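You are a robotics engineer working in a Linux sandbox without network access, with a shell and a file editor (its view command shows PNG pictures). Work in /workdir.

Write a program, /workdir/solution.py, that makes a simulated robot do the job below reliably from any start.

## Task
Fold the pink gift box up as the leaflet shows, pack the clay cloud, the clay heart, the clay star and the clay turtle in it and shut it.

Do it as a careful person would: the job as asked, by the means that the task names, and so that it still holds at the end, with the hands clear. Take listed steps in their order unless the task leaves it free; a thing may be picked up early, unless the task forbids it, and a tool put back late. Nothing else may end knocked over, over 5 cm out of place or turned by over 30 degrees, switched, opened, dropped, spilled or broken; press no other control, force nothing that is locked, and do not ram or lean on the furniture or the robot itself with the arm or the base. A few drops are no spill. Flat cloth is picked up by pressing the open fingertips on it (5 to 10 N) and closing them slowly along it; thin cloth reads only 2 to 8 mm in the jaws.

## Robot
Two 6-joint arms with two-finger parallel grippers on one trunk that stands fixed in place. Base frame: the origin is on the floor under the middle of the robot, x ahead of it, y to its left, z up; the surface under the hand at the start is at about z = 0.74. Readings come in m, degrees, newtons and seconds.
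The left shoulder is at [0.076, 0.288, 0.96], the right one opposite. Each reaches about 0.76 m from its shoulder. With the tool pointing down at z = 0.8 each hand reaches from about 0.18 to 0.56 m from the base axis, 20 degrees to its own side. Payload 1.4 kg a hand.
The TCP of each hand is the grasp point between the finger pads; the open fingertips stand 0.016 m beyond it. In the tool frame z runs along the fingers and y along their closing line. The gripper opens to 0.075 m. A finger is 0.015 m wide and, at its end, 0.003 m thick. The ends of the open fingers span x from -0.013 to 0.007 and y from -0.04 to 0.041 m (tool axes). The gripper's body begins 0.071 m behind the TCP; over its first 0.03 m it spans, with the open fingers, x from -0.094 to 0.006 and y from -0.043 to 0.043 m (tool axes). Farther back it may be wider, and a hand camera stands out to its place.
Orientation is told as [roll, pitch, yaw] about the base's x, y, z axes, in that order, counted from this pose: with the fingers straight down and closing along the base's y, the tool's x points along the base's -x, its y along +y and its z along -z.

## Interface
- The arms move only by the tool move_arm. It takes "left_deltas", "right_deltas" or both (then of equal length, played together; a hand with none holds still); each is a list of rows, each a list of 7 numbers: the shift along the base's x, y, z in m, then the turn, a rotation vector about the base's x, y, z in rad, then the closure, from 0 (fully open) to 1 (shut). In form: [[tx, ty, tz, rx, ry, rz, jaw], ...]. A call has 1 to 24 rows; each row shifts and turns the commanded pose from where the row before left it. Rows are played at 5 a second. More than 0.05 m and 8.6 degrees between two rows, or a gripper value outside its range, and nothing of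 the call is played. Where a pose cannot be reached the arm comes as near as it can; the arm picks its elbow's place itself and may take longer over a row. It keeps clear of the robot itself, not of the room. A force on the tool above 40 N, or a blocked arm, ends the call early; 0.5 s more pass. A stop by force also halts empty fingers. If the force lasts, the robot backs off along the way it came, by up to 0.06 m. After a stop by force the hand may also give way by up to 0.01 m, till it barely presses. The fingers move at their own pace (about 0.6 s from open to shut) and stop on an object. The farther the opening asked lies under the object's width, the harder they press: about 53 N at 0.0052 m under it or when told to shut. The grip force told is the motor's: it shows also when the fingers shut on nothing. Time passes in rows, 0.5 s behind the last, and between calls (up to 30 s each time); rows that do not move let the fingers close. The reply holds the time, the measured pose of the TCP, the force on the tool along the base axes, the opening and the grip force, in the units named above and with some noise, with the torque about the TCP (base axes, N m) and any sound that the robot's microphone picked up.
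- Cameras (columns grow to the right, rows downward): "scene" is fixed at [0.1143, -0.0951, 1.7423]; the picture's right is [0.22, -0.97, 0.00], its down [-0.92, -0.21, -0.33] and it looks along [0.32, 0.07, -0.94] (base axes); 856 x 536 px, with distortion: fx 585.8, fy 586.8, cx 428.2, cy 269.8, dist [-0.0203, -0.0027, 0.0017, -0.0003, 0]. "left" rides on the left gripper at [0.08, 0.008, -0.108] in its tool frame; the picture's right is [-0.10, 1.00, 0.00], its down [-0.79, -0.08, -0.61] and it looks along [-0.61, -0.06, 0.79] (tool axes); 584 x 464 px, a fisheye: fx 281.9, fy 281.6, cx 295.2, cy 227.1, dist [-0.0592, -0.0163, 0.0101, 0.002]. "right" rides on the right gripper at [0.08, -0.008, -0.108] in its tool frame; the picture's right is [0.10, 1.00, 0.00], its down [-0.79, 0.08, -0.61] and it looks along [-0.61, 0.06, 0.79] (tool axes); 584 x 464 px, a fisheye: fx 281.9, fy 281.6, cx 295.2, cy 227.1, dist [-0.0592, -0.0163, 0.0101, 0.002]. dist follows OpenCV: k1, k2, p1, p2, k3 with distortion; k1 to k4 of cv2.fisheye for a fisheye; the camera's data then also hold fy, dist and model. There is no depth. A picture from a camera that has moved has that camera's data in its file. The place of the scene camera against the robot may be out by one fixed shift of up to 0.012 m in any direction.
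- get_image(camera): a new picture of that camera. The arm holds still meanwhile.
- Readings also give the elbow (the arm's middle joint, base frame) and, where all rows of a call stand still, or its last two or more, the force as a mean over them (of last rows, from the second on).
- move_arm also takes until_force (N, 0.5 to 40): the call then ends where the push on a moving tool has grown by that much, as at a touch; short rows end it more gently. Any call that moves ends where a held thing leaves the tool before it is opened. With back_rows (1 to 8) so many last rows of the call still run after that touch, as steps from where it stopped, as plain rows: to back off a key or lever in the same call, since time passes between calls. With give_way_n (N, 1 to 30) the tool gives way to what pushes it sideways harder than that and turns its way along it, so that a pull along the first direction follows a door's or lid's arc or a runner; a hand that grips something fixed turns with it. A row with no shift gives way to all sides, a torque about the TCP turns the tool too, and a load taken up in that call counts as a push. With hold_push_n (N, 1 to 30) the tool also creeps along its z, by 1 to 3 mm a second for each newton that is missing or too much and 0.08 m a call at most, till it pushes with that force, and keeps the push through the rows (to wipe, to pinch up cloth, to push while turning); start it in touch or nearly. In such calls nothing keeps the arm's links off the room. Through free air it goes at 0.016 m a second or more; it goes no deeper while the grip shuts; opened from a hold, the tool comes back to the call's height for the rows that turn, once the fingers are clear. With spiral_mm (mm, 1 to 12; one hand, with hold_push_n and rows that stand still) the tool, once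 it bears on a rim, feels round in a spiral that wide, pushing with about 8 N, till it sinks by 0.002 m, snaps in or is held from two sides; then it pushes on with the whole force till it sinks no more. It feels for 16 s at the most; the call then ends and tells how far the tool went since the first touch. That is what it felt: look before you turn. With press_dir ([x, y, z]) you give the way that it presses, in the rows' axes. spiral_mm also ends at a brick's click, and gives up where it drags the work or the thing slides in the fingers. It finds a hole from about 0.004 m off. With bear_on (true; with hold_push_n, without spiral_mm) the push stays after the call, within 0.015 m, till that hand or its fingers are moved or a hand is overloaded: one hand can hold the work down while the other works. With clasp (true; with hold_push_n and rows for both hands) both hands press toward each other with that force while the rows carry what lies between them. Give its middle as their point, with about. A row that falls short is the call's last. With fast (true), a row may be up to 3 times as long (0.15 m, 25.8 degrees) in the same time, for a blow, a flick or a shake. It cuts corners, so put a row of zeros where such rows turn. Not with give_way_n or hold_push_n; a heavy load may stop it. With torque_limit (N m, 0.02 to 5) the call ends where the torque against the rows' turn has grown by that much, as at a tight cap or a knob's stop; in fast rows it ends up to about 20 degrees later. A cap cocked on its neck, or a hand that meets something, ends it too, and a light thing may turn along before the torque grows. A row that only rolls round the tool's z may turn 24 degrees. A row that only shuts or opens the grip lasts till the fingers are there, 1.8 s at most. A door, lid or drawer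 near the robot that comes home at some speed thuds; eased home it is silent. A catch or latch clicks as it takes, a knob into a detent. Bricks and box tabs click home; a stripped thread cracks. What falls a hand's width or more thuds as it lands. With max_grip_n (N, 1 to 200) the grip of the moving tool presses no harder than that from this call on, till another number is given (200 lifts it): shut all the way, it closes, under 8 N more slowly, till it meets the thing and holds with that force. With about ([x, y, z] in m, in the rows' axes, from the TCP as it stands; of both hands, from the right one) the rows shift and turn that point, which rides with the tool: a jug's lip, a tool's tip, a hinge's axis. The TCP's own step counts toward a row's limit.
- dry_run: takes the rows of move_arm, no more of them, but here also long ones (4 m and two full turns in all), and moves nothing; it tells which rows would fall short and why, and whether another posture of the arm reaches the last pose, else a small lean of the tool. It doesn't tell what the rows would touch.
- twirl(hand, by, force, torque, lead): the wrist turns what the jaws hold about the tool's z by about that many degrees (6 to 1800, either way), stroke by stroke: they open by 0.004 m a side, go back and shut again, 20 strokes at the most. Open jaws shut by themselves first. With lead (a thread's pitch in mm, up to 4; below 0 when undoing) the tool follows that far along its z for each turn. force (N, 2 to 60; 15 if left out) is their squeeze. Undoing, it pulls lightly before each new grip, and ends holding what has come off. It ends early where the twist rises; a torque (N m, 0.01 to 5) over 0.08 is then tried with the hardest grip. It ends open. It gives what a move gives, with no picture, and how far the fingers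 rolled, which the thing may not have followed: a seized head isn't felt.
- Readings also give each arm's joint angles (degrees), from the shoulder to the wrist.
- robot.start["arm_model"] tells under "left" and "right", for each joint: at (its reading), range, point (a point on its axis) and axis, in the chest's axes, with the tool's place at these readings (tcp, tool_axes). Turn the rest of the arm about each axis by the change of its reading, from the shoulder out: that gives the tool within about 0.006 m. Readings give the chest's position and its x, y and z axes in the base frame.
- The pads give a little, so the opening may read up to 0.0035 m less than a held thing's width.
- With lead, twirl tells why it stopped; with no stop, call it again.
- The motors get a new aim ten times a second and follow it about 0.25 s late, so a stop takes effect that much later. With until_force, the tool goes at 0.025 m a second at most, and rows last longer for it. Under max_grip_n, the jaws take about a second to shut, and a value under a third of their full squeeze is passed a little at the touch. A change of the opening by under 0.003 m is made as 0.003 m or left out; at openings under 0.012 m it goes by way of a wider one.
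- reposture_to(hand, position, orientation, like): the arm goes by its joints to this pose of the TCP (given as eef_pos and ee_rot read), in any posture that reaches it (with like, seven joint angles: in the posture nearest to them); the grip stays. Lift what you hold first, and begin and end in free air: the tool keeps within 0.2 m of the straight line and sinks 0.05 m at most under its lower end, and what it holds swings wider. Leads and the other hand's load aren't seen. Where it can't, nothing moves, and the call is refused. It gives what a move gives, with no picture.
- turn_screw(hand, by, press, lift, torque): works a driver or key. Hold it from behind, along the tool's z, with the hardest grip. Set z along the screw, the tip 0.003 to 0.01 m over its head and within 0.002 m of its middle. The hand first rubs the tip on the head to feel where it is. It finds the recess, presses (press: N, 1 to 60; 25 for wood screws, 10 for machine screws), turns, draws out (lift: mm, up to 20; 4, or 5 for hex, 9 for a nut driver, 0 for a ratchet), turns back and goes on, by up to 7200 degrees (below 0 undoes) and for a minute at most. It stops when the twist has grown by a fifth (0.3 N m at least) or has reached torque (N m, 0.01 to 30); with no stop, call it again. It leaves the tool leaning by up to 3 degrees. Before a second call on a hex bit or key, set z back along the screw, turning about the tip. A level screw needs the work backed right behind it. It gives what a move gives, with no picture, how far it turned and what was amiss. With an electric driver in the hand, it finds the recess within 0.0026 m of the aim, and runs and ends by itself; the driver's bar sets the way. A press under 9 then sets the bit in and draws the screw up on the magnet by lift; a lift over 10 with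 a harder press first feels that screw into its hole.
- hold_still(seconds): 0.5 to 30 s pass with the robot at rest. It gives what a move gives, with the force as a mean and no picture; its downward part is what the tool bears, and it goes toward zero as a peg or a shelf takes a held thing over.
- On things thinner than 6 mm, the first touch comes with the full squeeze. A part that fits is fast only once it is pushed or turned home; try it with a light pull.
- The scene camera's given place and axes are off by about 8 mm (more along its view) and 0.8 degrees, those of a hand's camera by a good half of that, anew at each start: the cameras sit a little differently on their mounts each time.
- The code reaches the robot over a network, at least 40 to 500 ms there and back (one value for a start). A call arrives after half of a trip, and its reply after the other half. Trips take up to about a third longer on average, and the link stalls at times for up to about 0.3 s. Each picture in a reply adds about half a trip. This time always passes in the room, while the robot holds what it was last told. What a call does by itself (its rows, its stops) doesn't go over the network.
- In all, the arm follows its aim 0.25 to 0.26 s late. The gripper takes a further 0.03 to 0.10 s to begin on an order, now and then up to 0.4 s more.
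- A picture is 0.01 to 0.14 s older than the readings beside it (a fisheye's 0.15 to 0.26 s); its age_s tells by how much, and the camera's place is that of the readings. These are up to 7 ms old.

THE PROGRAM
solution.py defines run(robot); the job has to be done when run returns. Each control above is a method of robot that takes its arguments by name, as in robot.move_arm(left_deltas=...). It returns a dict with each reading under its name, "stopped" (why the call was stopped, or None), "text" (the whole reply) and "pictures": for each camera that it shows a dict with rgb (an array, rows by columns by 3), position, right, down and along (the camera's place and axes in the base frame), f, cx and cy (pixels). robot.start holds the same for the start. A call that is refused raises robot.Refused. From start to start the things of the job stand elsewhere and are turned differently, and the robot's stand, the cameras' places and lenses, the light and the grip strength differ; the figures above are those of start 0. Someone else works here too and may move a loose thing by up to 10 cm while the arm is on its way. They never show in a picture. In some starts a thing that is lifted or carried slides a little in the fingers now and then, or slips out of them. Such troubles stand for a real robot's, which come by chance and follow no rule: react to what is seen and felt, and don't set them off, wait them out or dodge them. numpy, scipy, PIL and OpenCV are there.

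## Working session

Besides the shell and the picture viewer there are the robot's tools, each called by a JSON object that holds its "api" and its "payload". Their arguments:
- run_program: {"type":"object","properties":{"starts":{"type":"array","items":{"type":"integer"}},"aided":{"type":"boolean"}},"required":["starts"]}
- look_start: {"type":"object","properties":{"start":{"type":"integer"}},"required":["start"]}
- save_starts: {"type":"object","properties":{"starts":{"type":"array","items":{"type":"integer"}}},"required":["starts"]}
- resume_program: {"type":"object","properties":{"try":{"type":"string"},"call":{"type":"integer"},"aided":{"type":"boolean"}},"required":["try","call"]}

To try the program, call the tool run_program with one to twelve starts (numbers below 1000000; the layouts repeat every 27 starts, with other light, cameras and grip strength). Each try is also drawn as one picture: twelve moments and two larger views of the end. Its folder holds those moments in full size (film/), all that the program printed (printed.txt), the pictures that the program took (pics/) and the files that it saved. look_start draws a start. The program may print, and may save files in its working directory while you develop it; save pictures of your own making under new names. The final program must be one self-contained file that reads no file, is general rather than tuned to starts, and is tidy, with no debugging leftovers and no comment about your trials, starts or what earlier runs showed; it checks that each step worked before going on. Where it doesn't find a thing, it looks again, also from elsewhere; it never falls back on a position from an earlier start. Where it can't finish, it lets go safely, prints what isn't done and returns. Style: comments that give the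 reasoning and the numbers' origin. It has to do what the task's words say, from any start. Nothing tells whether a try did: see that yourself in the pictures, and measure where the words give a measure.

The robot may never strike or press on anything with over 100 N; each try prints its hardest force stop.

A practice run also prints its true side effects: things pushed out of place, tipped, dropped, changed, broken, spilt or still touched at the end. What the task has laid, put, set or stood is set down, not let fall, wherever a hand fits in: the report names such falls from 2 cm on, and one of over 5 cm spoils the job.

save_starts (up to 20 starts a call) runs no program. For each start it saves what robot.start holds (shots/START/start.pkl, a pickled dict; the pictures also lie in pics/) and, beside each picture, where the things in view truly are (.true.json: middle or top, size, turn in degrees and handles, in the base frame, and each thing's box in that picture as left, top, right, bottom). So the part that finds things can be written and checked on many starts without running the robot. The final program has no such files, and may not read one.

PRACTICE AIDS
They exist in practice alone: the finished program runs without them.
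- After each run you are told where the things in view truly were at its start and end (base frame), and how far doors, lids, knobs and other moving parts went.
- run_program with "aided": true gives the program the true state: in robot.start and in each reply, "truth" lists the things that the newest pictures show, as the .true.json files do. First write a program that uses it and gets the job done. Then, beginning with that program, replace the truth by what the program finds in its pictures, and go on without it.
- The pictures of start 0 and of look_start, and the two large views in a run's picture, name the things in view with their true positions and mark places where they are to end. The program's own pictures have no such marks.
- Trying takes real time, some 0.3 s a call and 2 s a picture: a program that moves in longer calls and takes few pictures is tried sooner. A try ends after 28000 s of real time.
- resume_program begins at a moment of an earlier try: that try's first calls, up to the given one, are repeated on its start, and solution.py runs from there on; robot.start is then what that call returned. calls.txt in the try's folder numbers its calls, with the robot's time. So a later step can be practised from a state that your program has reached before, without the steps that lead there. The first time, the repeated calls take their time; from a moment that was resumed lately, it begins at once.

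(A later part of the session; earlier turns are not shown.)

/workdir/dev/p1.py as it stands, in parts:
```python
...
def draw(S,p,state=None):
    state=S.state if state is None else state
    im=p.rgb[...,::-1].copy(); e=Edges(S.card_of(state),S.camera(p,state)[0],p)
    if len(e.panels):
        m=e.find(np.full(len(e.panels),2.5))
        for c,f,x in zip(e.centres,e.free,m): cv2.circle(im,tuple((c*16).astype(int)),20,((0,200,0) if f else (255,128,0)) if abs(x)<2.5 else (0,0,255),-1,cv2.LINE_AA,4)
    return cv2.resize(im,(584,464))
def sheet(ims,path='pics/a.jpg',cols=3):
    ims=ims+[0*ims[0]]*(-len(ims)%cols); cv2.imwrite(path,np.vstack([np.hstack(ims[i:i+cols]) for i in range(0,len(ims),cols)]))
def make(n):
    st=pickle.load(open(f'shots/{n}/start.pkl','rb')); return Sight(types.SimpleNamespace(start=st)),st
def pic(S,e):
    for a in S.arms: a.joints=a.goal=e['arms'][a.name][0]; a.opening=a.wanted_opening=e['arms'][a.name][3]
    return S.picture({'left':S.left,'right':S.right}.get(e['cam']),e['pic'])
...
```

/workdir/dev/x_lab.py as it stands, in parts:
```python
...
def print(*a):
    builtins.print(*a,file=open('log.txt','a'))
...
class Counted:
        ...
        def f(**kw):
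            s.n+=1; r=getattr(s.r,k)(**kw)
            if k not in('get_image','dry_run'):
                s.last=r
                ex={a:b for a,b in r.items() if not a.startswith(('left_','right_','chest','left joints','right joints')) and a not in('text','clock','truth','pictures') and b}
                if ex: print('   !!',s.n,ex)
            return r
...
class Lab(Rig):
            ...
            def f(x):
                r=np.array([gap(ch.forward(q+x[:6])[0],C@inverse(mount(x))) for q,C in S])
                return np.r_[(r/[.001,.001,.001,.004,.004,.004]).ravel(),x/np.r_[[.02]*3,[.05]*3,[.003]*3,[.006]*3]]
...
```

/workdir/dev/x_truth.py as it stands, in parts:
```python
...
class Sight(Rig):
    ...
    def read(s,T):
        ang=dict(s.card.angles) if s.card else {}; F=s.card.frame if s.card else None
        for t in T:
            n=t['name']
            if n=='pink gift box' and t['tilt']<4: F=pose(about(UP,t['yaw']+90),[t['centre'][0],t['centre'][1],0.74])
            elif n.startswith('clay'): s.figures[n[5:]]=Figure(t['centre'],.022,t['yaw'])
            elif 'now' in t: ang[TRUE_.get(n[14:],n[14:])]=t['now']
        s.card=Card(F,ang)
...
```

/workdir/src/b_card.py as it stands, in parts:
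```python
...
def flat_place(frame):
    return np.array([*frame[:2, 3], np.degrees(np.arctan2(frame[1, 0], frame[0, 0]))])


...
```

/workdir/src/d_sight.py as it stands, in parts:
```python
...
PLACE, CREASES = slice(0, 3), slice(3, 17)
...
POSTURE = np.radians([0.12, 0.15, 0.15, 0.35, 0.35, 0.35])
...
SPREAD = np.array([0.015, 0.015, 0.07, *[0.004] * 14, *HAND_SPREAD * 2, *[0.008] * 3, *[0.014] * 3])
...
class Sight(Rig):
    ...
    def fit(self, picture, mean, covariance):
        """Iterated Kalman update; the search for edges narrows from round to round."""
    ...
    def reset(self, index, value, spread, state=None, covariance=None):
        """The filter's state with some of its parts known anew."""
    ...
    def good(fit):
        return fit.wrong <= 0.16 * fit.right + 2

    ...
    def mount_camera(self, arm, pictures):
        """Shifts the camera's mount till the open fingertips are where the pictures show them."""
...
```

View /workdir/pics/a.jpg

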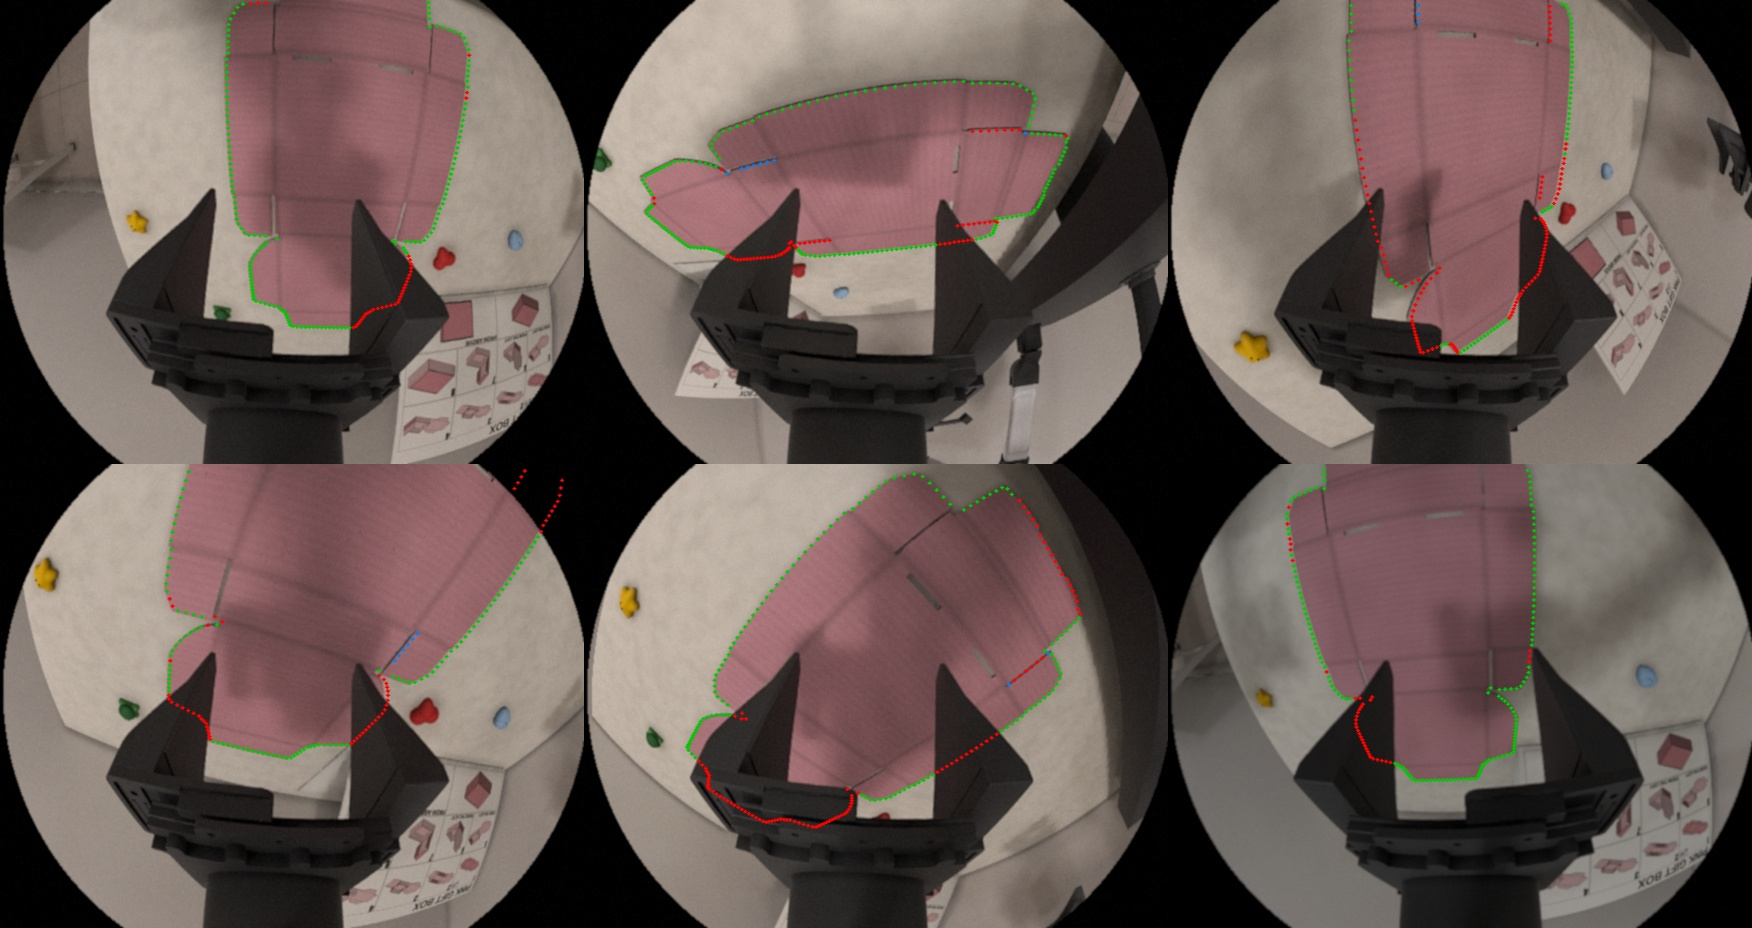

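```bash
cd /workdir; cat dev/x_lab.py; cat dev/twin.py | head -220
```

```text
import pickle, builtins, os, traceback
from scipy.optimize import least_squares
def print(*a):
    builtins.print(*a,file=open('log.txt','a'))
np.set_printoptions(suppress=True,linewidth=200)
def flatfit(view,C,iters=(40,40,30,30,25,15,8,5,4,4)):
    # C: camera pose in box frame
    rgb=cv2.GaussianBlur(view.rgb.astype('float32'),(0,0),0.7)
    far=np.array([not any(p.holds(q+0.005*n) for p in PANELS.values()) for q,n in zip(EDGE_POINT,EDGE_NORMAL)])
    X=np.column_stack([EDGE_POINT,np.full(len(EDGE_POINT),CARD)]); N=np.column_stack([EDGE_NORMAL,np.zeros(len(X))])
    for w in iters:
        Ci=inverse(C); px=view.project(apply(Ci,X)); T=np.cross(UP,N)
        t=unit(view.project(apply(Ci,X+1e-4*T))-px); n=np.column_stack([t[:,1],-t[:,0]]); o=((view.project(apply(Ci,X+1e-4*N))-px)*n).sum(1); n*=np.sign(o)[:,None]
        s=np.arange(-w-3,w+3.1,0.5); g=(px[:,None]+s[None,:,None]*n[:,None]).astype('float32')
        c=cv2.remap(rgb,g[...,0],g[...,1],cv2.INTER_LINEAR)
        P=c[...,0]-1.1*c[...,1]; d=P[:,:-4]-P[:,4:]; d=d[:,4:-4]
        ok=(c[:,12:,1]>0.9*c[:,:-12,1])&(c[:,:-12,0]>1.3*c[:,:-12,1])&(c[:,12:,0]<1.25*c[:,12:,1])
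        k=np.argmax(d*ok,1); i=np.arange(len(k)); k=np.clip(k,1,d.shape[1]-2)
        a,b,e=d[i,k-1],d[i,k],d[i,k+1]; off=s[k+6]+0.5*np.clip(0.5*(a-e)/(a-2*b+e-1e-6),-1,1)
        good=far&ok[i,k]&(b>8)
        J=np.zeros((len(X),6))
        for j in range(6):
            dd=np.zeros(6); dd[j]=1e-5; C2=pose(turn(dd[3:])@C[:3,:3],C[:3,3]+dd[:3])
            J[:,j]=((view.project(apply(inverse(C2),X))-px)*n).sum(1)/1e-5
        x=np.zeros(6)
        for _ in range(8):
            r=off-J@x; W=good/(1+(r/(w/6))**2)**2
            x=np.linalg.solve(J.T@(W[:,None]*J)+np.diag([1e3]*3+[30]*3),J.T@(W*off))
        C=pose(turn(x[3:])@C[:3,:3],C[:3,3]+x[:3])
    return C,np.where(good,r/np.abs(o)*0.1,np.nan),np.median(np.abs(r[good]))

TRUE={'front wall':'front','wall top':'rim','inner wall':'inner','back wall':'back','lid flap':'flap','left lid wing':'left wing','right lid wing':'right wing'}
class Counted:
    def __init__(s,robot,n=0): s.r=robot; s.n=n; s.start=robot.start; s.Refused=robot.Refused; s.last=None
    def __getattr__(s,k):
        def f(**kw):
            s.n+=1; r=getattr(s.r,k)(**kw)
            if k not in('get_image','dry_run'):
                s.last=r
                ex={a:b for a,b in r.items() if not a.startswith(('left_','right_','chest','left joints','right joints')) and a not in('text','clock','truth','pictures') and b}
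                if ex: print('   !!',s.n,ex)
            return r
        return f
def tool(tip,yaw=0,lean=0,roll=0,at=(0,0)):
    R=about('z',yaw)@about('y',-lean)@about('x',roll)@TOOL_DOWN
    return pose(R,np.array(tip)-R@(TIP+[at[0],at[1],0]))
class Lab(Rig):
    def __init__(s,robot,run=None,name=None):
        s.log=[]
        if run is None:
            Rig.__init__(s,Counted(robot)); s.card=None; s.figs={}; s.truth(robot.start['truth'])
        else:
            d=pickle.load(open('/workdir/runs/%s/%s.pkl'%(run,name),'rb'))
            st=pickle.load(open('/workdir/shots/%s/start.pkl'%run.split('start')[1],'rb'))
            s.robot=Counted(robot,d['n']); s.left,s.right=s.arms=Arm('left',st),Arm('right',st)
            for a in s.arms:
                a.__dict__.update(d[a.name]); a.command=a.reading; a.trim=np.zeros(6)
                if not a.force.any(): a.restart()
            s.card=Card(*d['card']); s.figs=d['figs']
    def mark(s,name):
        d={a.name:{k:v for k,v in a.__dict__.items() if k!='chain'} for a in s.arms}
        d.update(n=s.robot.n,card=(s.card.frame,s.card.angles),figs=s.figs); pickle.dump(d,open(name+'.pkl','wb')); print('MARK',name,s.robot.n)
    def truth(s,T):
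        ch={}
        for t in T:
            n=t['name']
            if n=='pink gift box':
                F=pose(about('z',t['yaw']+90),[t['centre'][0],t['centre'][1],0.74]); ch['box']=(t['centre'],t['yaw']+90,t['tilt'])
                if not s.card or t['tilt']<2: s.card=Card(F,s.card.angles if s.card else None)
            elif n.startswith('clay'): s.figs[n[5:]]=(np.array(t['centre']),t['yaw'])
        for t in T:
            if 'now' in t:
                n=TRUE.get(t['name'][14:],t['name'][14:])
                if abs(s.card.angles[n]-t['now'])>0.6: ch[n]=t['now']
                s.card.angles[n]=t['now']
        return ch
    def pic(s,*cams,tag=''):
        ch={}
        for c in cams:
            r=s.robot.get_image(camera=c); p=r['pictures'][c]; ch.update(s.truth(r['truth']))
            s.log.append(dict(cam=c,pic=p,truth=r['truth'],card=(s.card.frame,dict(s.card.angles)),tag=tag,n=s.robot.n,arms={a.name:(a.joints,a.offsets,a.mount,a.opening) for a in s.arms}))
        print('  pic',tag,s.robot.n,ch)
        return View(p)
    def save(s): pickle.dump(s.log,open('log.pkl','wb'))
    def room(s,arm,**kw): return Room(arm,s.other(arm),s.card,[p for p,_ in s.figs.values()],**kw)
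    def A(s,T,F=(0,0,0),at=(0,0)): return Aim(s.card.frame@T,s.card.frame[:3,:3]@np.array(F,float),TIP+[at[0],at[1],0])
    def to(s,arm,T,opening=None,settle=True,base=False):
        T=T if base else s.card.frame@T
        if opening is not None: arm.wanted_opening=opening
        s.travel(arm,T,s.room(arm))
        if settle: s.settle(arm)
    def say(s,tag,*arms):
        for a in arms or s.arms:
            B=inverse(s.card.frame); g=gap(a.aim.tool,a.tool)
            d=s.room(a).distances(a.joints+a.offsets)
            print(tag,s.robot.n,a.name[0],'tip',(apply(B@a.tool,TIP)*1000).round(1),'off',((apply(B@a.tool,TIP)-apply(B@a.aim.tool,TIP))*1000).round(1),np.degrees(B[:3,:3]@g[3:]).round(1),'F',s.robot.last[a.name+'_contact_force'],'op',round(a.opening*1000,1),'spare',round(a.spare(a.aim.tool)),{k:round(v*1000) for k,v in d.items() if v<0.02 and k!='table'})
    def park(s,arm): s.to(arm,tool([0.3,0.3*arm.side,0.93],0,0,-20*arm.side),settle=False,base=True)
    def calibrate(s):
        for arm in (s.right,s.left):
            s.park(s.other(arm)); ch=arm.chain; S=[]; sg=-arm.side; M0=arm.mount
            for (u,v,z,yaw,lean,roll) in [(0,-.05,.15,0,0,0),(0,-.1,.09,80,25,0),(0.02,-.1,.07,0,0,40),(0.1,-0.02,.08,20,15,0),(-0.03,-0.04,.08,45,0,0)]:
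                s.to(arm,tool([u,v*sg,z],yaw*sg,lean,roll*sg),settle=False); v=s.pic(arm.name); B=s.card.frame
                S.append((ch.solve(v.frame@inverse(M0))[0],B@flatfit(v,inverse(B)@v.frame)[0]))
            def mount(x):
                M=pose(turn(x[9:12]))@M0; M[:3,3]=M0[:3,3]+x[6:9]; return M
            def f(x):
                r=np.array([gap(ch.forward(q+x[:6])[0],C@inverse(mount(x))) for q,C in S])
                return np.r_[(r/[.001,.001,.001,.004,.004,.004]).ravel(),x/np.r_[[.02]*3,[.05]*3,[.003]*3,[.006]*3]]
            x=least_squares(f,np.zeros(12),loss='soft_l1').x; arm.offsets=x[:6]; arm.mount=mount(x); print(arm.name,'dq',np.degrees(x[:6]).round(2).tolist(),(x[6:9]*1000).round(1))
def lab(run=None,name=None):
    def deco(f):
        def g(robot):
            L=Lab(robot,run,name)
            try: f(L)
            except Exception: print(traceback.format_exc()[-900:]); L.pic('scene','left','right',tag='fail')
            L.save()
        return g
    return deco
"""My own rough physics model of the cell, for planning and logic tests only."""
import os; os.environ.setdefault('OMP_NUM_THREADS','1')
import pickle, json, mujoco
for _f in ('src/a_base.py','src/b_card.py'): exec(open('/workdir/'+_f).read())
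GAINS=np.array([80,80,80,10,10,10.]); LAG=np.radians([0.3,0.55,0.55,0.4,0.42,0.38])
TRUE={'front':'front wall','rim':'wall top','inner':'inner wall','back':'back wall','flap':'lid flap','left wing':'left lid wing','right wing':'right lid wing'}
FIG={'cloud':((.053,.031),(150,185,225)),'heart':((.038,.038),(200,35,45)),'star':((.039,.038),(225,175,30)),'turtle':((.032,.038),(40,120,50))}
LEN={'front':155,'rim':80,'inner':80,'back':155,'lid':146,'flap':134}
def fm(a): return ' '.join('%.6g'%x for x in np.ravel(a))
def quat(R): q=Rotation.from_matrix(R).as_quat(); return fm([q[3],*q[:3]])
def layout(n):
    T={}
    for c in ('scene','left','right'):
        for t in json.load(open(f'/workdir/shots/{n%27}/pics/000_{c}.true.json'))['things']: T[t['name']]=t
    return T
class Refused(Exception): pass
class Twin:
    Refused=Refused
    def __init__(s,n,box=None,angles=None,err=1.0,mu=.4,fmu=.62,cmu=.35,seed=None,figs=None,stiff=1.0,keep=.6):
        s.layout=n%27; s.rng=rng=np.random.default_rng(n if seed is None else seed); s.keep=keep
        st=pickle.load(open(f'/workdir/shots/{n%27}/start.pkl','rb')); T=layout(n); s.st=st
        b=T['pink gift box']; box=pose(about(UP,b['yaw']+90),[*b['centre'][:2],.74]) if box is None else box
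        s.H=('left','right'); s.ch={h:Chain(st['arm_model'][h],np.array(st['chest position'])) for h in s.H}
        s.off={h:rng.normal(size=6)*np.radians([.12,.12,.12,.35,.35,.35])*err for h in s.H}
        s.cmd={h:pose(Rotation.from_euler('xyz',st[h+'_ee_rot'],degrees=True).as_matrix()@TOOL_DOWN,st[h+'_eef_pos']) for h in s.H}
        s.mount={h:inverse(s.cmd[h])@View(st['pictures'][h]).frame for h in s.H}
        s.mount_true={h:s.mount[h]@pose(turn(rng.normal(size=3)*.004*min(err,1.5)),rng.normal(size=3)*.0015*min(err,1.5)) for h in s.H}
        A='';W='';X='';act=''
        for sg in (1,-1):
            A+=f'<mesh name="f{sg}" vertex="{fm([(x,sg*y,z) for z,x0,y1 in ((.016,-.009,.003),(-.06,-.085,.025)) for x in (x0,.006) for y in (0,y1)])}"/>'
        for i,h in enumerate(s.H):
            q=s.ch[h].solve(s.cmd[h])[0]+s.off[h]; tool,pts,axes=s.ch[h].forward(q); piv=[s.ch[h].foot+[0,0,.92],*pts,pts[3]]
            ct=f'contype="{2<<i}" conaffinity="{1|(4>>i)|8}"'
            for j in range(6):
                g=f'<geom name="{h} link{j}" type="capsule" fromto="{fm(piv[j])} {fm(piv[j+1])}" size=".03" mass="0" {ct} rgba=".9 .9 .9 1"/>' if j in(1,2,3) else ''
                W+=f'<body name="{h}{j}" gravcomp="1"><inertial pos="{fm(piv[j])}" mass="{[.5,1,.8,.4,.3,.2][j]}" diaginertia=".001 .001 .001"/><joint name="{h}{j}" pos="{fm(piv[j])}" axis="{fm(axes[j])}" ref="{q[j]}" damping="{[6,6,6,1,1,.8][j]}" armature="{[.03,.03,.03,.004,.004,.004][j]}" frictionloss="{LAG[j]*GAINS[j]}" solreffriction=".004 1" solimpfriction=".99 .999 .001"/>{g}'
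                act+=f'<position joint="{h}{j}" kp="{GAINS[j]}"/>'
            W+=f'<body name="{h}" pos="{fm(tool[:3,3])}" quat="{quat(tool[:3,:3])}" gravcomp="1"><geom name="{h} body" type="box" pos="-.044 0 -.086" size=".05 .043 .015" mass=".3" {ct}/><geom name="{h} motor" type="cylinder" pos="-.044 0 -.14" size=".03 .04" mass="0" {ct}/><geom name="{h} cam" type="sphere" pos=".085 0 -.112" size=".018" mass="0" group="3" {ct}/><geom name="{h} stalk" type="capsule" fromto="0 0 -.115 .06 0 -.122" size=".007" mass="0" group="3" {ct}/>'
            for sg in (1,-1): W+=f'<body name="{h}f{sg}" gravcomp="1"><joint name="{h}f{sg}" type="slide" axis="0 {sg} 0" range="0 .0378" damping="60" armature=".5"/><geom name="{h} finger{sg}" type="mesh" mesh="f{sg}" mass=".05" priority="2" solimp=".998 .9996 .0005" friction="{fmu} .004 .001" condim="4" {ct}/></body>'
            W+='</body>'*7; act+=f'<motor joint="{h}f1"/>'; X+=f'<joint joint1="{h}f1" joint2="{h}f-1" solref=".004 1" solimp=".999 .9999 .001"/>'
        def panel(name):
            nonlocal A
            p=PANELS[name]; o=p.outline[[0,1,-2,-1]] if name=='inner' else p.outline
            A+=f'<mesh name="{name}" vertex="{fm([(*v,z) for v in o for z in (0,CARD)])}"/>'; area=cv2.contourArea(o.astype('float32'))
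            ct='contype="1" conaffinity="15" rgba=".8 .45 .5 1"'; lo,hi=o.min(0),o.max(0)
            g=f'<geom name="{name}" type="box" pos="{fm([*(lo+hi)/2,CARD/2])}" size="{fm([*(hi-lo)/2,CARD/2])}"' if abs(area-np.prod(hi-lo))<1e-6 else f'<geom name="{name}" type="mesh" mesh="{name}"'
            g+=f' mass="{area*.33}" friction="{cmu}" {ct}/>'
            if name=='inner': g+=''.join(f'<geom name="tab{k}" type="box" pos="-.1885 {k*.0415} .0014" size=".0012 .016 .0014" mass="0" friction="{cmu}" {ct}/>' for k in (1,-1))
            j=f'<joint name="{name}" pos="{fm(p.crease)}" axis="{fm(p.axis)}" damping="{.004 if "ear" not in name else .0015}" armature="1e-4" range="-1.6 3.08" frictionloss=".002"/>' if p.parent else '<joint name="box" type="free" armature="2e-5"/>'
            at='' if p.parent else f'pos="{fm(box[:3,3])}" quat="{quat(box[:3,:3])}"'
            return f'<body name="{name}" {at}>{j}{g}'+''.join(panel(k) for k in NAMES if PANELS[k].parent==name)+'</body>'
        W+=panel('floor')
        for k,((a,b_),c) in FIG.items():
            t=T['clay '+k]; at=figs[k] if figs else (*t['centre'][:2],t['yaw'])
            A+=f'<mesh name="{k}" vertex="{fm([(a/2*np.cos(u)*f,b_/2*np.sin(u)*f,z) for u in np.arange(10)*np.pi/5 for z,f in ((-.009,.92),(0,1),(.009,.75))])}"/>'
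            W+=f'<body name="{k}" pos="{at[0]} {at[1]} .7492" quat="{quat(about(UP,at[2]))}"><joint type="free" armature="1e-6" damping="1e-5"/><geom name="{k}" type="mesh" mesh="{k}" mass=".02" friction=".6" contype="8" conaffinity="15" rgba="{fm(np.array(c)/255)} 1"/></body>'
        ex=''.join(f'<exclude body1="{a}" body2="{b}"/>' for a,b in [('front','inner')]+[('floor',f'{k} {e} ear') for k in ('left','right') for e in ('front','back')])
        s.m=m=mujoco.MjModel.from_xml_string(f'<mujoco><compiler angle="radian" boundmass="1e-5" boundinertia="1e-9"/><option timestep=".002" integrator="implicitfast" cone="elliptic" impratio="20" noslip_iterations="2" iterations="30" tolerance="1e-7"><flag multiccd="enable"/></option><default><geom solref=".005 1" solimp=".98 .995 .001" rgba=".2 .2 .2 1"/></default><asset>{A}</asset><worldbody><geom name="table" type="plane" pos="0 0 .74" size="2 2 .1" friction="{mu}" priority="1" contype="1" conaffinity="15" rgba=".85 .8 .7 1"/><geom name="stand" type="box" pos="0 0 .91" size=".17 .24 .01" contype="1" conaffinity="15"/>{W}</worldbody><contact>{ex}</contact><equality>{X}</equality><actuator>{act}</actuator></mujoco>')
        s.d=d=mujoco.MjData(m)
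        s.qa={h:np.array([m.joint(f'{h}{j}').qposadr[0] for j in range(6)]) for h in s.H}; s.va={h:np.array([m.joint(f'{h}{j}').dofadr[0] for j in range(6)]) for h in s.H}; s.fa={h:m.joint(h+'f1').qposadr[0] for h in s.H}
        for h in s.H: d.qpos[s.fa[h]]=d.qpos[m.joint(h+'f-1').qposadr[0]]=.0375
        s.jid=np.array([m.joint(k).id for k in FOLDS]); s.ja=m.jnt_qposadr[s.jid]
        s.M=np.array([.24*stiff*LEN.get(k,158 if 'side' in k else 140 if 'wing' in k else 52)/158 for k in FOLDS])
        s.p=np.zeros(len(FOLDS)); s.deep=s.p.copy(); s.latched=False; s.heard=[]
        for k,a in (angles or {}).items():
            i=FOLDS.index(k); a,rest=a if isinstance(a,tuple) else (a,a); d.qpos[s.ja[i]]=np.radians(a); s.p[i]=rest; s.deep[i]=rest
        s.target={h:d.qpos[s.qa[h]].copy() for h in s.H}; s.filt={h:s.target[h].copy() for h in s.H}
        s.jaw={h:.075 for h in s.H}; s.jf=dict(s.jaw); s.grip={h:53. for h in s.H}; s.hits={}; s.last={}; s.film=[]; s.calls=0; s.peak=0
        s.run(.3); s.start=s.reply()|{'arm_model':st['arm_model'],'chest position':st['chest position'],'pictures':st['pictures'],'truth':s.truth()}; s.render=False
    def angles(s): return dict(zip(FOLDS,np.degrees(s.d.qpos[s.ja]).round(1).tolist()))
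    def frame(s,name='floor'): b=s.d.body(name); return pose(b.xmat.reshape(3,3),b.xpos)
    def run(s,t):
        m,d=s.m,s.d
        for _ in range(int(round(t/.01))):
            for i,h in enumerate(s.H):
                s.filt[h]+=(s.target[h]-s.filt[h])*.1; d.ctrl[7*i:7*i+6]=s.filt[h]
                s.jf[h]+=np.clip(s.jaw[h]-(.005 if s.jaw[h]<1e-4 else 0)-s.jf[h],-.0012,.0012)
                d.ctrl[7*i+6]=2*np.clip((s.jf[h]-2*d.qpos[s.fa[h]])*6000,-s.grip[h],53)
            q=np.degrees(d.qpos[s.ja]); s.deep=np.maximum(s.deep,abs(s.p)); w=13+.52*s.deep; s.p+=(np.clip(s.p,q-w,q+w)-s.p)*.005/1.52; s.p=np.clip(s.p,q-w*1.3,q+w*1.3); k=s.M/np.radians(w); p=s.p.copy()
            if not s.latched and q[0]>84 and abs(q[1]+q[2]-180)<7 and q[1]>80:
                s.latched=True; s.heard.append('click, click'); 
                for g in ('tab1','tab-1'): m.geom(g).contype=m.geom(g).conaffinity=0
            if s.latched: p[:3]=90.5,89,91; k[:3]=8,2,2
            m.qpos_spring[s.ja]=np.radians(p); m.jnt_stiffness[s.jid]=k; mujoco.mj_step(m,d,5)
    def contacts(s,least=.3,table=False):
        out={}; f=np.zeros(6)
        for i in range(s.d.ncon):
            mujoco.mj_contactForce(s.m,s.d,i,f); k=tuple(s.m.geom(g).name for g in s.d.contact[i].geom)
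            out[k]=out.get(k,0)+f[0]
        return {'|'.join(k):round(float(v),1) for k,v in out.items() if v>least and (table or 'table' not in k or 'finger' in k[1])}
    def joints(s,h): return s.d.qpos[s.qa[h]]-s.off[h]
    def reading(s,h): return s.ch[h].forward(s.joints(h))[0]
    def force(s,h):
        q=s.d.qpos[s.qa[h]]; tcp=s.ch[h].forward(q)[0][:3,3]; J=s.ch[h].jacobian(q,tcp).T; ax=s.ch[h].forward(q)[2]
        return -np.linalg.lstsq(np.vstack([J,ax.T]).T,-s.d.qfrc_constraint[s.va[h]],rcond=1e-3)[0][:3]
    def opening(s,h):
        o=2*s.d.qpos[s.fa[h]]; held=sum(v for c,v in s.contacts(1).items() if h+' finger' in c and c.count('finger')==1 and 'table' not in c)>2
        return round(max(o,.0023 if held else 0),4)
    def reply(s,stopped=None):
        r={'stopped':stopped,'clock':s.d.time,'text':'','pictures':{}}
        if s.heard: r['heard']=', '.join(s.heard); s.heard=[]
        for h in s.H:
            T=s.reading(h); r.update({h+'_eef_pos':T[:3,3].round(4),h+'_ee_rot':Rotation.from_matrix(T[:3,:3]@TOOL_DOWN).as_euler('xyz',degrees=True).round(1),h+'_opening':s.opening(h),h+'_contact_force':s.force(h).round(1).tolist(),h+'_gripper_force':abs(s.d.ctrl[7*s.H.index(h)+6]/2)})
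        return r
    def move_arm(s,max_grip_n=None,**k):
        rows={h:np.array(k.pop(h+'_deltas')) for h in s.H if h+'_deltas' in k}; assert not k,k; s.calls+=1; why=None
        for h,r in rows.items():
            assert 1<=len(r)<=24 and np.linalg.norm(r[:,:3],axis=1).max()<=.05 and np.linalg.norm(r[:,3:6],axis=1).max()<=.1501 and 0<=r[:,6].min() and r[:,6].max()<=1
            if max_grip_n: s.grip[h]=min(53,max_grip_n)
        s.run(.2)
        for i in range(len(next(iter(rows.values())))):
            for half in (0,1):
                for h,r in rows.items():
                    T=s.cmd[h]; s.cmd[h]=pose(turn(r[i,3:6]/2)@T[:3,:3],T[:3,3]+r[i,:3]/2); q,sp=s.ch[h].solve(s.cmd[h]); s.jaw[h]=.075*(1-r[i,6])
                    if sp<-3.5 or (np.minimum(q-s.ch[h].low,s.ch[h].high-q).min()<-.02): why=f'row {i}: {h} out of reach'
                    s.target[h]=np.clip(q,s.ch[h].low,s.ch[h].high)+s.off[h]
                s.run(.1)
            for c,v in s.contacts(.5).items():
                if any(w in c for w in ('link','body','motor','cam','stalk','stand')) or c.count('finger')==2 and 'left f' in c and 'right f' in c or 'finger' not in c and any(f in c for f in FIG) and 'floor' not in c: s.hits.setdefault(c,(s.calls,v))
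            for h in rows:
                F0=s.last.get(h,0); s.last[h]=np.linalg.norm(s.force(h)); F=min(F0,s.last[h]); s.peak=max(s.peak,F)
                if F>42: why=f'stopped in row {i} ({h} hand): force {s.force(h).round()} q={np.degrees(s.joints(h)).round()}'
            if why:
                for h in rows: s.cmd[h]=s.reading(h); s.target[h]=s.d.qpos[s.qa[h]].copy()
                break
        s.run(.5); s.film.append((s.calls,s.d.qpos.copy())); return s.reply(why)
    def hold_still(s,seconds): s.calls+=1; s.run(min(seconds,7)); s.d.time+=max(0,seconds-7); s.film.append((s.calls,s.d.qpos.copy())); return s.reply()
    def dry_run(s,**k): s.calls+=1; return {'text':'every row'}
    def truth(s):
        F=s.frame(); out=[{'name':'pink gift box','centre':apply(F,[0,0,.0014]).round(3).tolist(),'yaw':round(np.degrees(np.arctan2(F[1,0],F[0,0]))-90),'tilt':round(np.degrees(np.arccos(min(1,F[2,2]))))}]
        out+=[{'name':'pink gift box '+TRUE.get(k,k),'now':a} for k,a in s.angles().items()]
        for k in FIG: F=s.frame(k); out.append({'name':'clay '+k,'centre':F[:3,3].round(3).tolist(),'yaw':round(np.degrees(np.arctan2(F[1,0],F[0,0])))})
        return out
    def get_image(s,camera):
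        s.calls+=1; s.d.time+=.6; p=dict(s.st['pictures'][camera])
        if camera!='scene':
            F=s.reading(camera)@s.mount[camera]; p.update(position=F[:3,3],right=F[:3,0],down=F[:3,1],along=F[:3,2])
        if s.render: p['rgb']=s.render(s,camera,p)
        return {'pictures':{camera:p},'truth':s.truth()}
    def shot(s,az,el,at=None,size=.5,px=300,qpos=None):
        """orthographic sketch; az = direction looked along, in degrees from +x"""
        m=s.m; d=mujoco.MjData(m); d.qpos[:]=s.d.qpos if qpos is None else qpos; mujoco.mj_kinematics(m,d); mujoco.mj_comPos(m,d)
        at=d.body('floor').xpos+[0,0,.07]+d.body('floor').xmat.reshape(3,3)[:,0]*.04 if at is None else np.array(at)
        R=about(UP,az)@about(LEFT,el); eye=at-R[:,0]*1.5; g=(np.arange(px)/px-.5)*size/1.5
        v=unit(R[:,0]-g[None,:,None]*R[:,1]-g[:,None,None]*R[:,2]).reshape(-1,3); ids=np.zeros(len(v),'int32'); dist=np.zeros(len(v)); nr=np.zeros(3*len(v))
        m.geom('stand').group=5; mujoco.mj_multiRay(m,d,eye,v.ravel(),np.array([1,1,1,1,1,0],'uint8'),True,-1,ids,dist,nr,len(v),5); m.geom('stand').group=0
        nr=nr.reshape(-1,3); c=m.geom_rgba[ids,:3]*(.6+.4*np.abs(nr@unit([.3,.5,.8])))[:,None]; c[m.geom_rgba[ids,0]==np.float32(.2)]+=.2; c[ids<0]=1
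        im=(c.reshape(px,px,3)[...,::-1]*255).clip(0,255).astype('uint8'); I=ids.reshape(px,px); im[:-1][I[1:]!=I[:-1]]=0; im[:,:-1][I[:,1:]!=I[:,:-1]]=0
        return im
    def sheet(s,path,calls=None,views=((60,30),),cols=5,**k):
        fr=[f for f in s.film if calls is None or f[0] in calls] or [(0,None)]
        if len(fr)*len(views)>20: fr=[fr[i] for i in np.linspace(0,len(fr)-1,20//len(views)).round().astype(int)]
        ims=[]
        for c,q in fr:
            for az,el in views:
                im=s.shot(az,el,qpos=q,**k); cv2.putText(im,str(c),(3,14),0,.5,(255,0,0),1); ims.append(im)
        ims+=[0*ims[0]]*(-len(ims)%cols); cv2.imwrite(path,np.vstack([np.hstack(ims[i:i+cols]) for i in range(0,len(ims),cols)]))
```

```bash
cd /workdir; df -h . | tail -1; cat > dev/p2.py <<'E'
exec(open('dev/p1.py').read().split("if __name__")[0])
for n in (0,23):
    L=pickle.load(open(f'runs/037_start{n}/log.pkl','rb')); S,st=make(n); P=[pic(S,e) for e in L[:10]]
    for a in S.arms: a.opening=.0752; S.mount_camera(a,[p for p in P if p.arm is a])
    seeds=S.seeds(P[::2],np.array([0.4,0,0]),.24,177); print([s*[1e3,1e3,57.3] for s in seeds],flat_place(L[0]['card'][0]))
    state,cov=np.zeros(len(SPREAD)),np.diag(SPREAD**2); state[PLACE]=seeds[0]; ims=[]
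    for p in P:
        state,cov=S.reset(p.errors.start+np.arange(6,12),0,POSTURE,state,cov); f=S.fit(p,state,cov); print(p.arm.name,f.right,f.wrong,np.degrees(f.state[p.errors][:12])); ims.append(draw(S,p,f.state))
        if S.good(f): state,cov=f.state,f.covariance
sheet(ims[:6])
E
python dev/p2.py
```

```text
/dev/vda        252G  2.3G   79G   3% /
[array([ 500.  ,  -60.  , -177.01]), array([360., -60.,   3.]), array([480.  , -80.  , 177.01])] [ 0.35 -0.08  3.  ]
right 78 77.0 [-0.05  1.33  0.88 -1.25  3.14  2.09 -0.    0.02  0.01 -0.02  0.04  0.03]
right 106 71.0 [-0.27  0.82  0.53  1.44  0.69  3.15 -0.    0.01  0.01  0.02  0.01  0.04]
right 60 67.0 [-0.02  0.37  0.38  0.79  1.36  1.96 -0.    0.01  0.01  0.01  0.02  0.03]
right 62 59.0 [-0.17  0.23  0.25  0.88 -1.17  0.8  -0.    0.    0.    0.01 -0.02  0.01]
right 72 53.0 [-0.23  0.87  0.54 -2.39  3.74  2.61 -0.    0.01  0.01 -0.03  0.05  0.04]
left 72 79.0 [ 0.45  0.02  0.05  1.02 -2.15 -1.88  0.01  0.    0.    0.01 -0.03 -0.03]
left 112 72.0 [ 0.51 -0.19  0.1  -0.15 -0.99 -2.01  0.01 -0.    0.   -0.   -0.01 -0.03]
left 73 38.0 [ 0.11  0.52  0.2  -1.19 -1.71  0.42  0.    0.01  0.   -0.02 -0.02  0.01]
left 63 48.0 [ 0.33 -0.22 -0.05  0.14 -0.63  0.43  0.   -0.   -0.    0.   -0.01  0.01]
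left 67 68.0 [ 0.36 -0.04  0.09  0.22 -2.4  -2.24  0.01 -0.    0.    0.   -0.03 -0.03]
[array([ 480.  , -120.  ,  165.01]), array([ 500.  , -100.  ,  171.01]), array([ 460.  , -100.  ,  171.01])] [  0.34  -0.07 -10.  ]
right 78 75.0 [-0.28  0.96  0.94  1.58  2.99  2.77 -0.    0.02  0.01  0.02  0.04  0.04]
right 103 75.0 [-0.69  0.04  0.37  0.98  0.48  3.53 -0.01  0.    0.01  0.01  0.01  0.05]
right 74 32.0 [-0.38  0.34  0.19 -0.24 -0.    1.26 -0.01  0.01  0.   -0.   -0.    0.02]
right 57 49.0 [-0.59 -0.43  0.19  2.46  1.4   1.23 -0.01 -0.01  0.    0.03  0.02  0.02]
right 68 58.0 [-0.5   0.55  0.65  0.11  3.66  3.47 -0.01  0.01  0.01  0.    0.05  0.05]
left 80 76.0 [-0.37  1.7   0.79 -1.21 -2.7   0.48 -0.01  0.03  0.01 -0.02 -0.04  0.01]
left 109 63.0 [-0.38  1.1   0.61  0.82 -1.48  0.47 -0.01  0.02  0.01  0.01 -0.02  0.01]
left 73 59.0 [-0.62  0.97  0.56  1.04 -0.41  0.87 -0.01  0.02  0.01  0.01 -0.01  0.01]
left 64 64.0 [-0.16  0.6   0.34  0.54  0.36  0.03 -0.    0.01  0.01  0.01  0.    0.  ]
left 70 60.0 [-0.04  1.26  0.49 -1.22 -1.79  0.17 -0.    0.02  0.01 -0.02 -0.02  0.  ]
```

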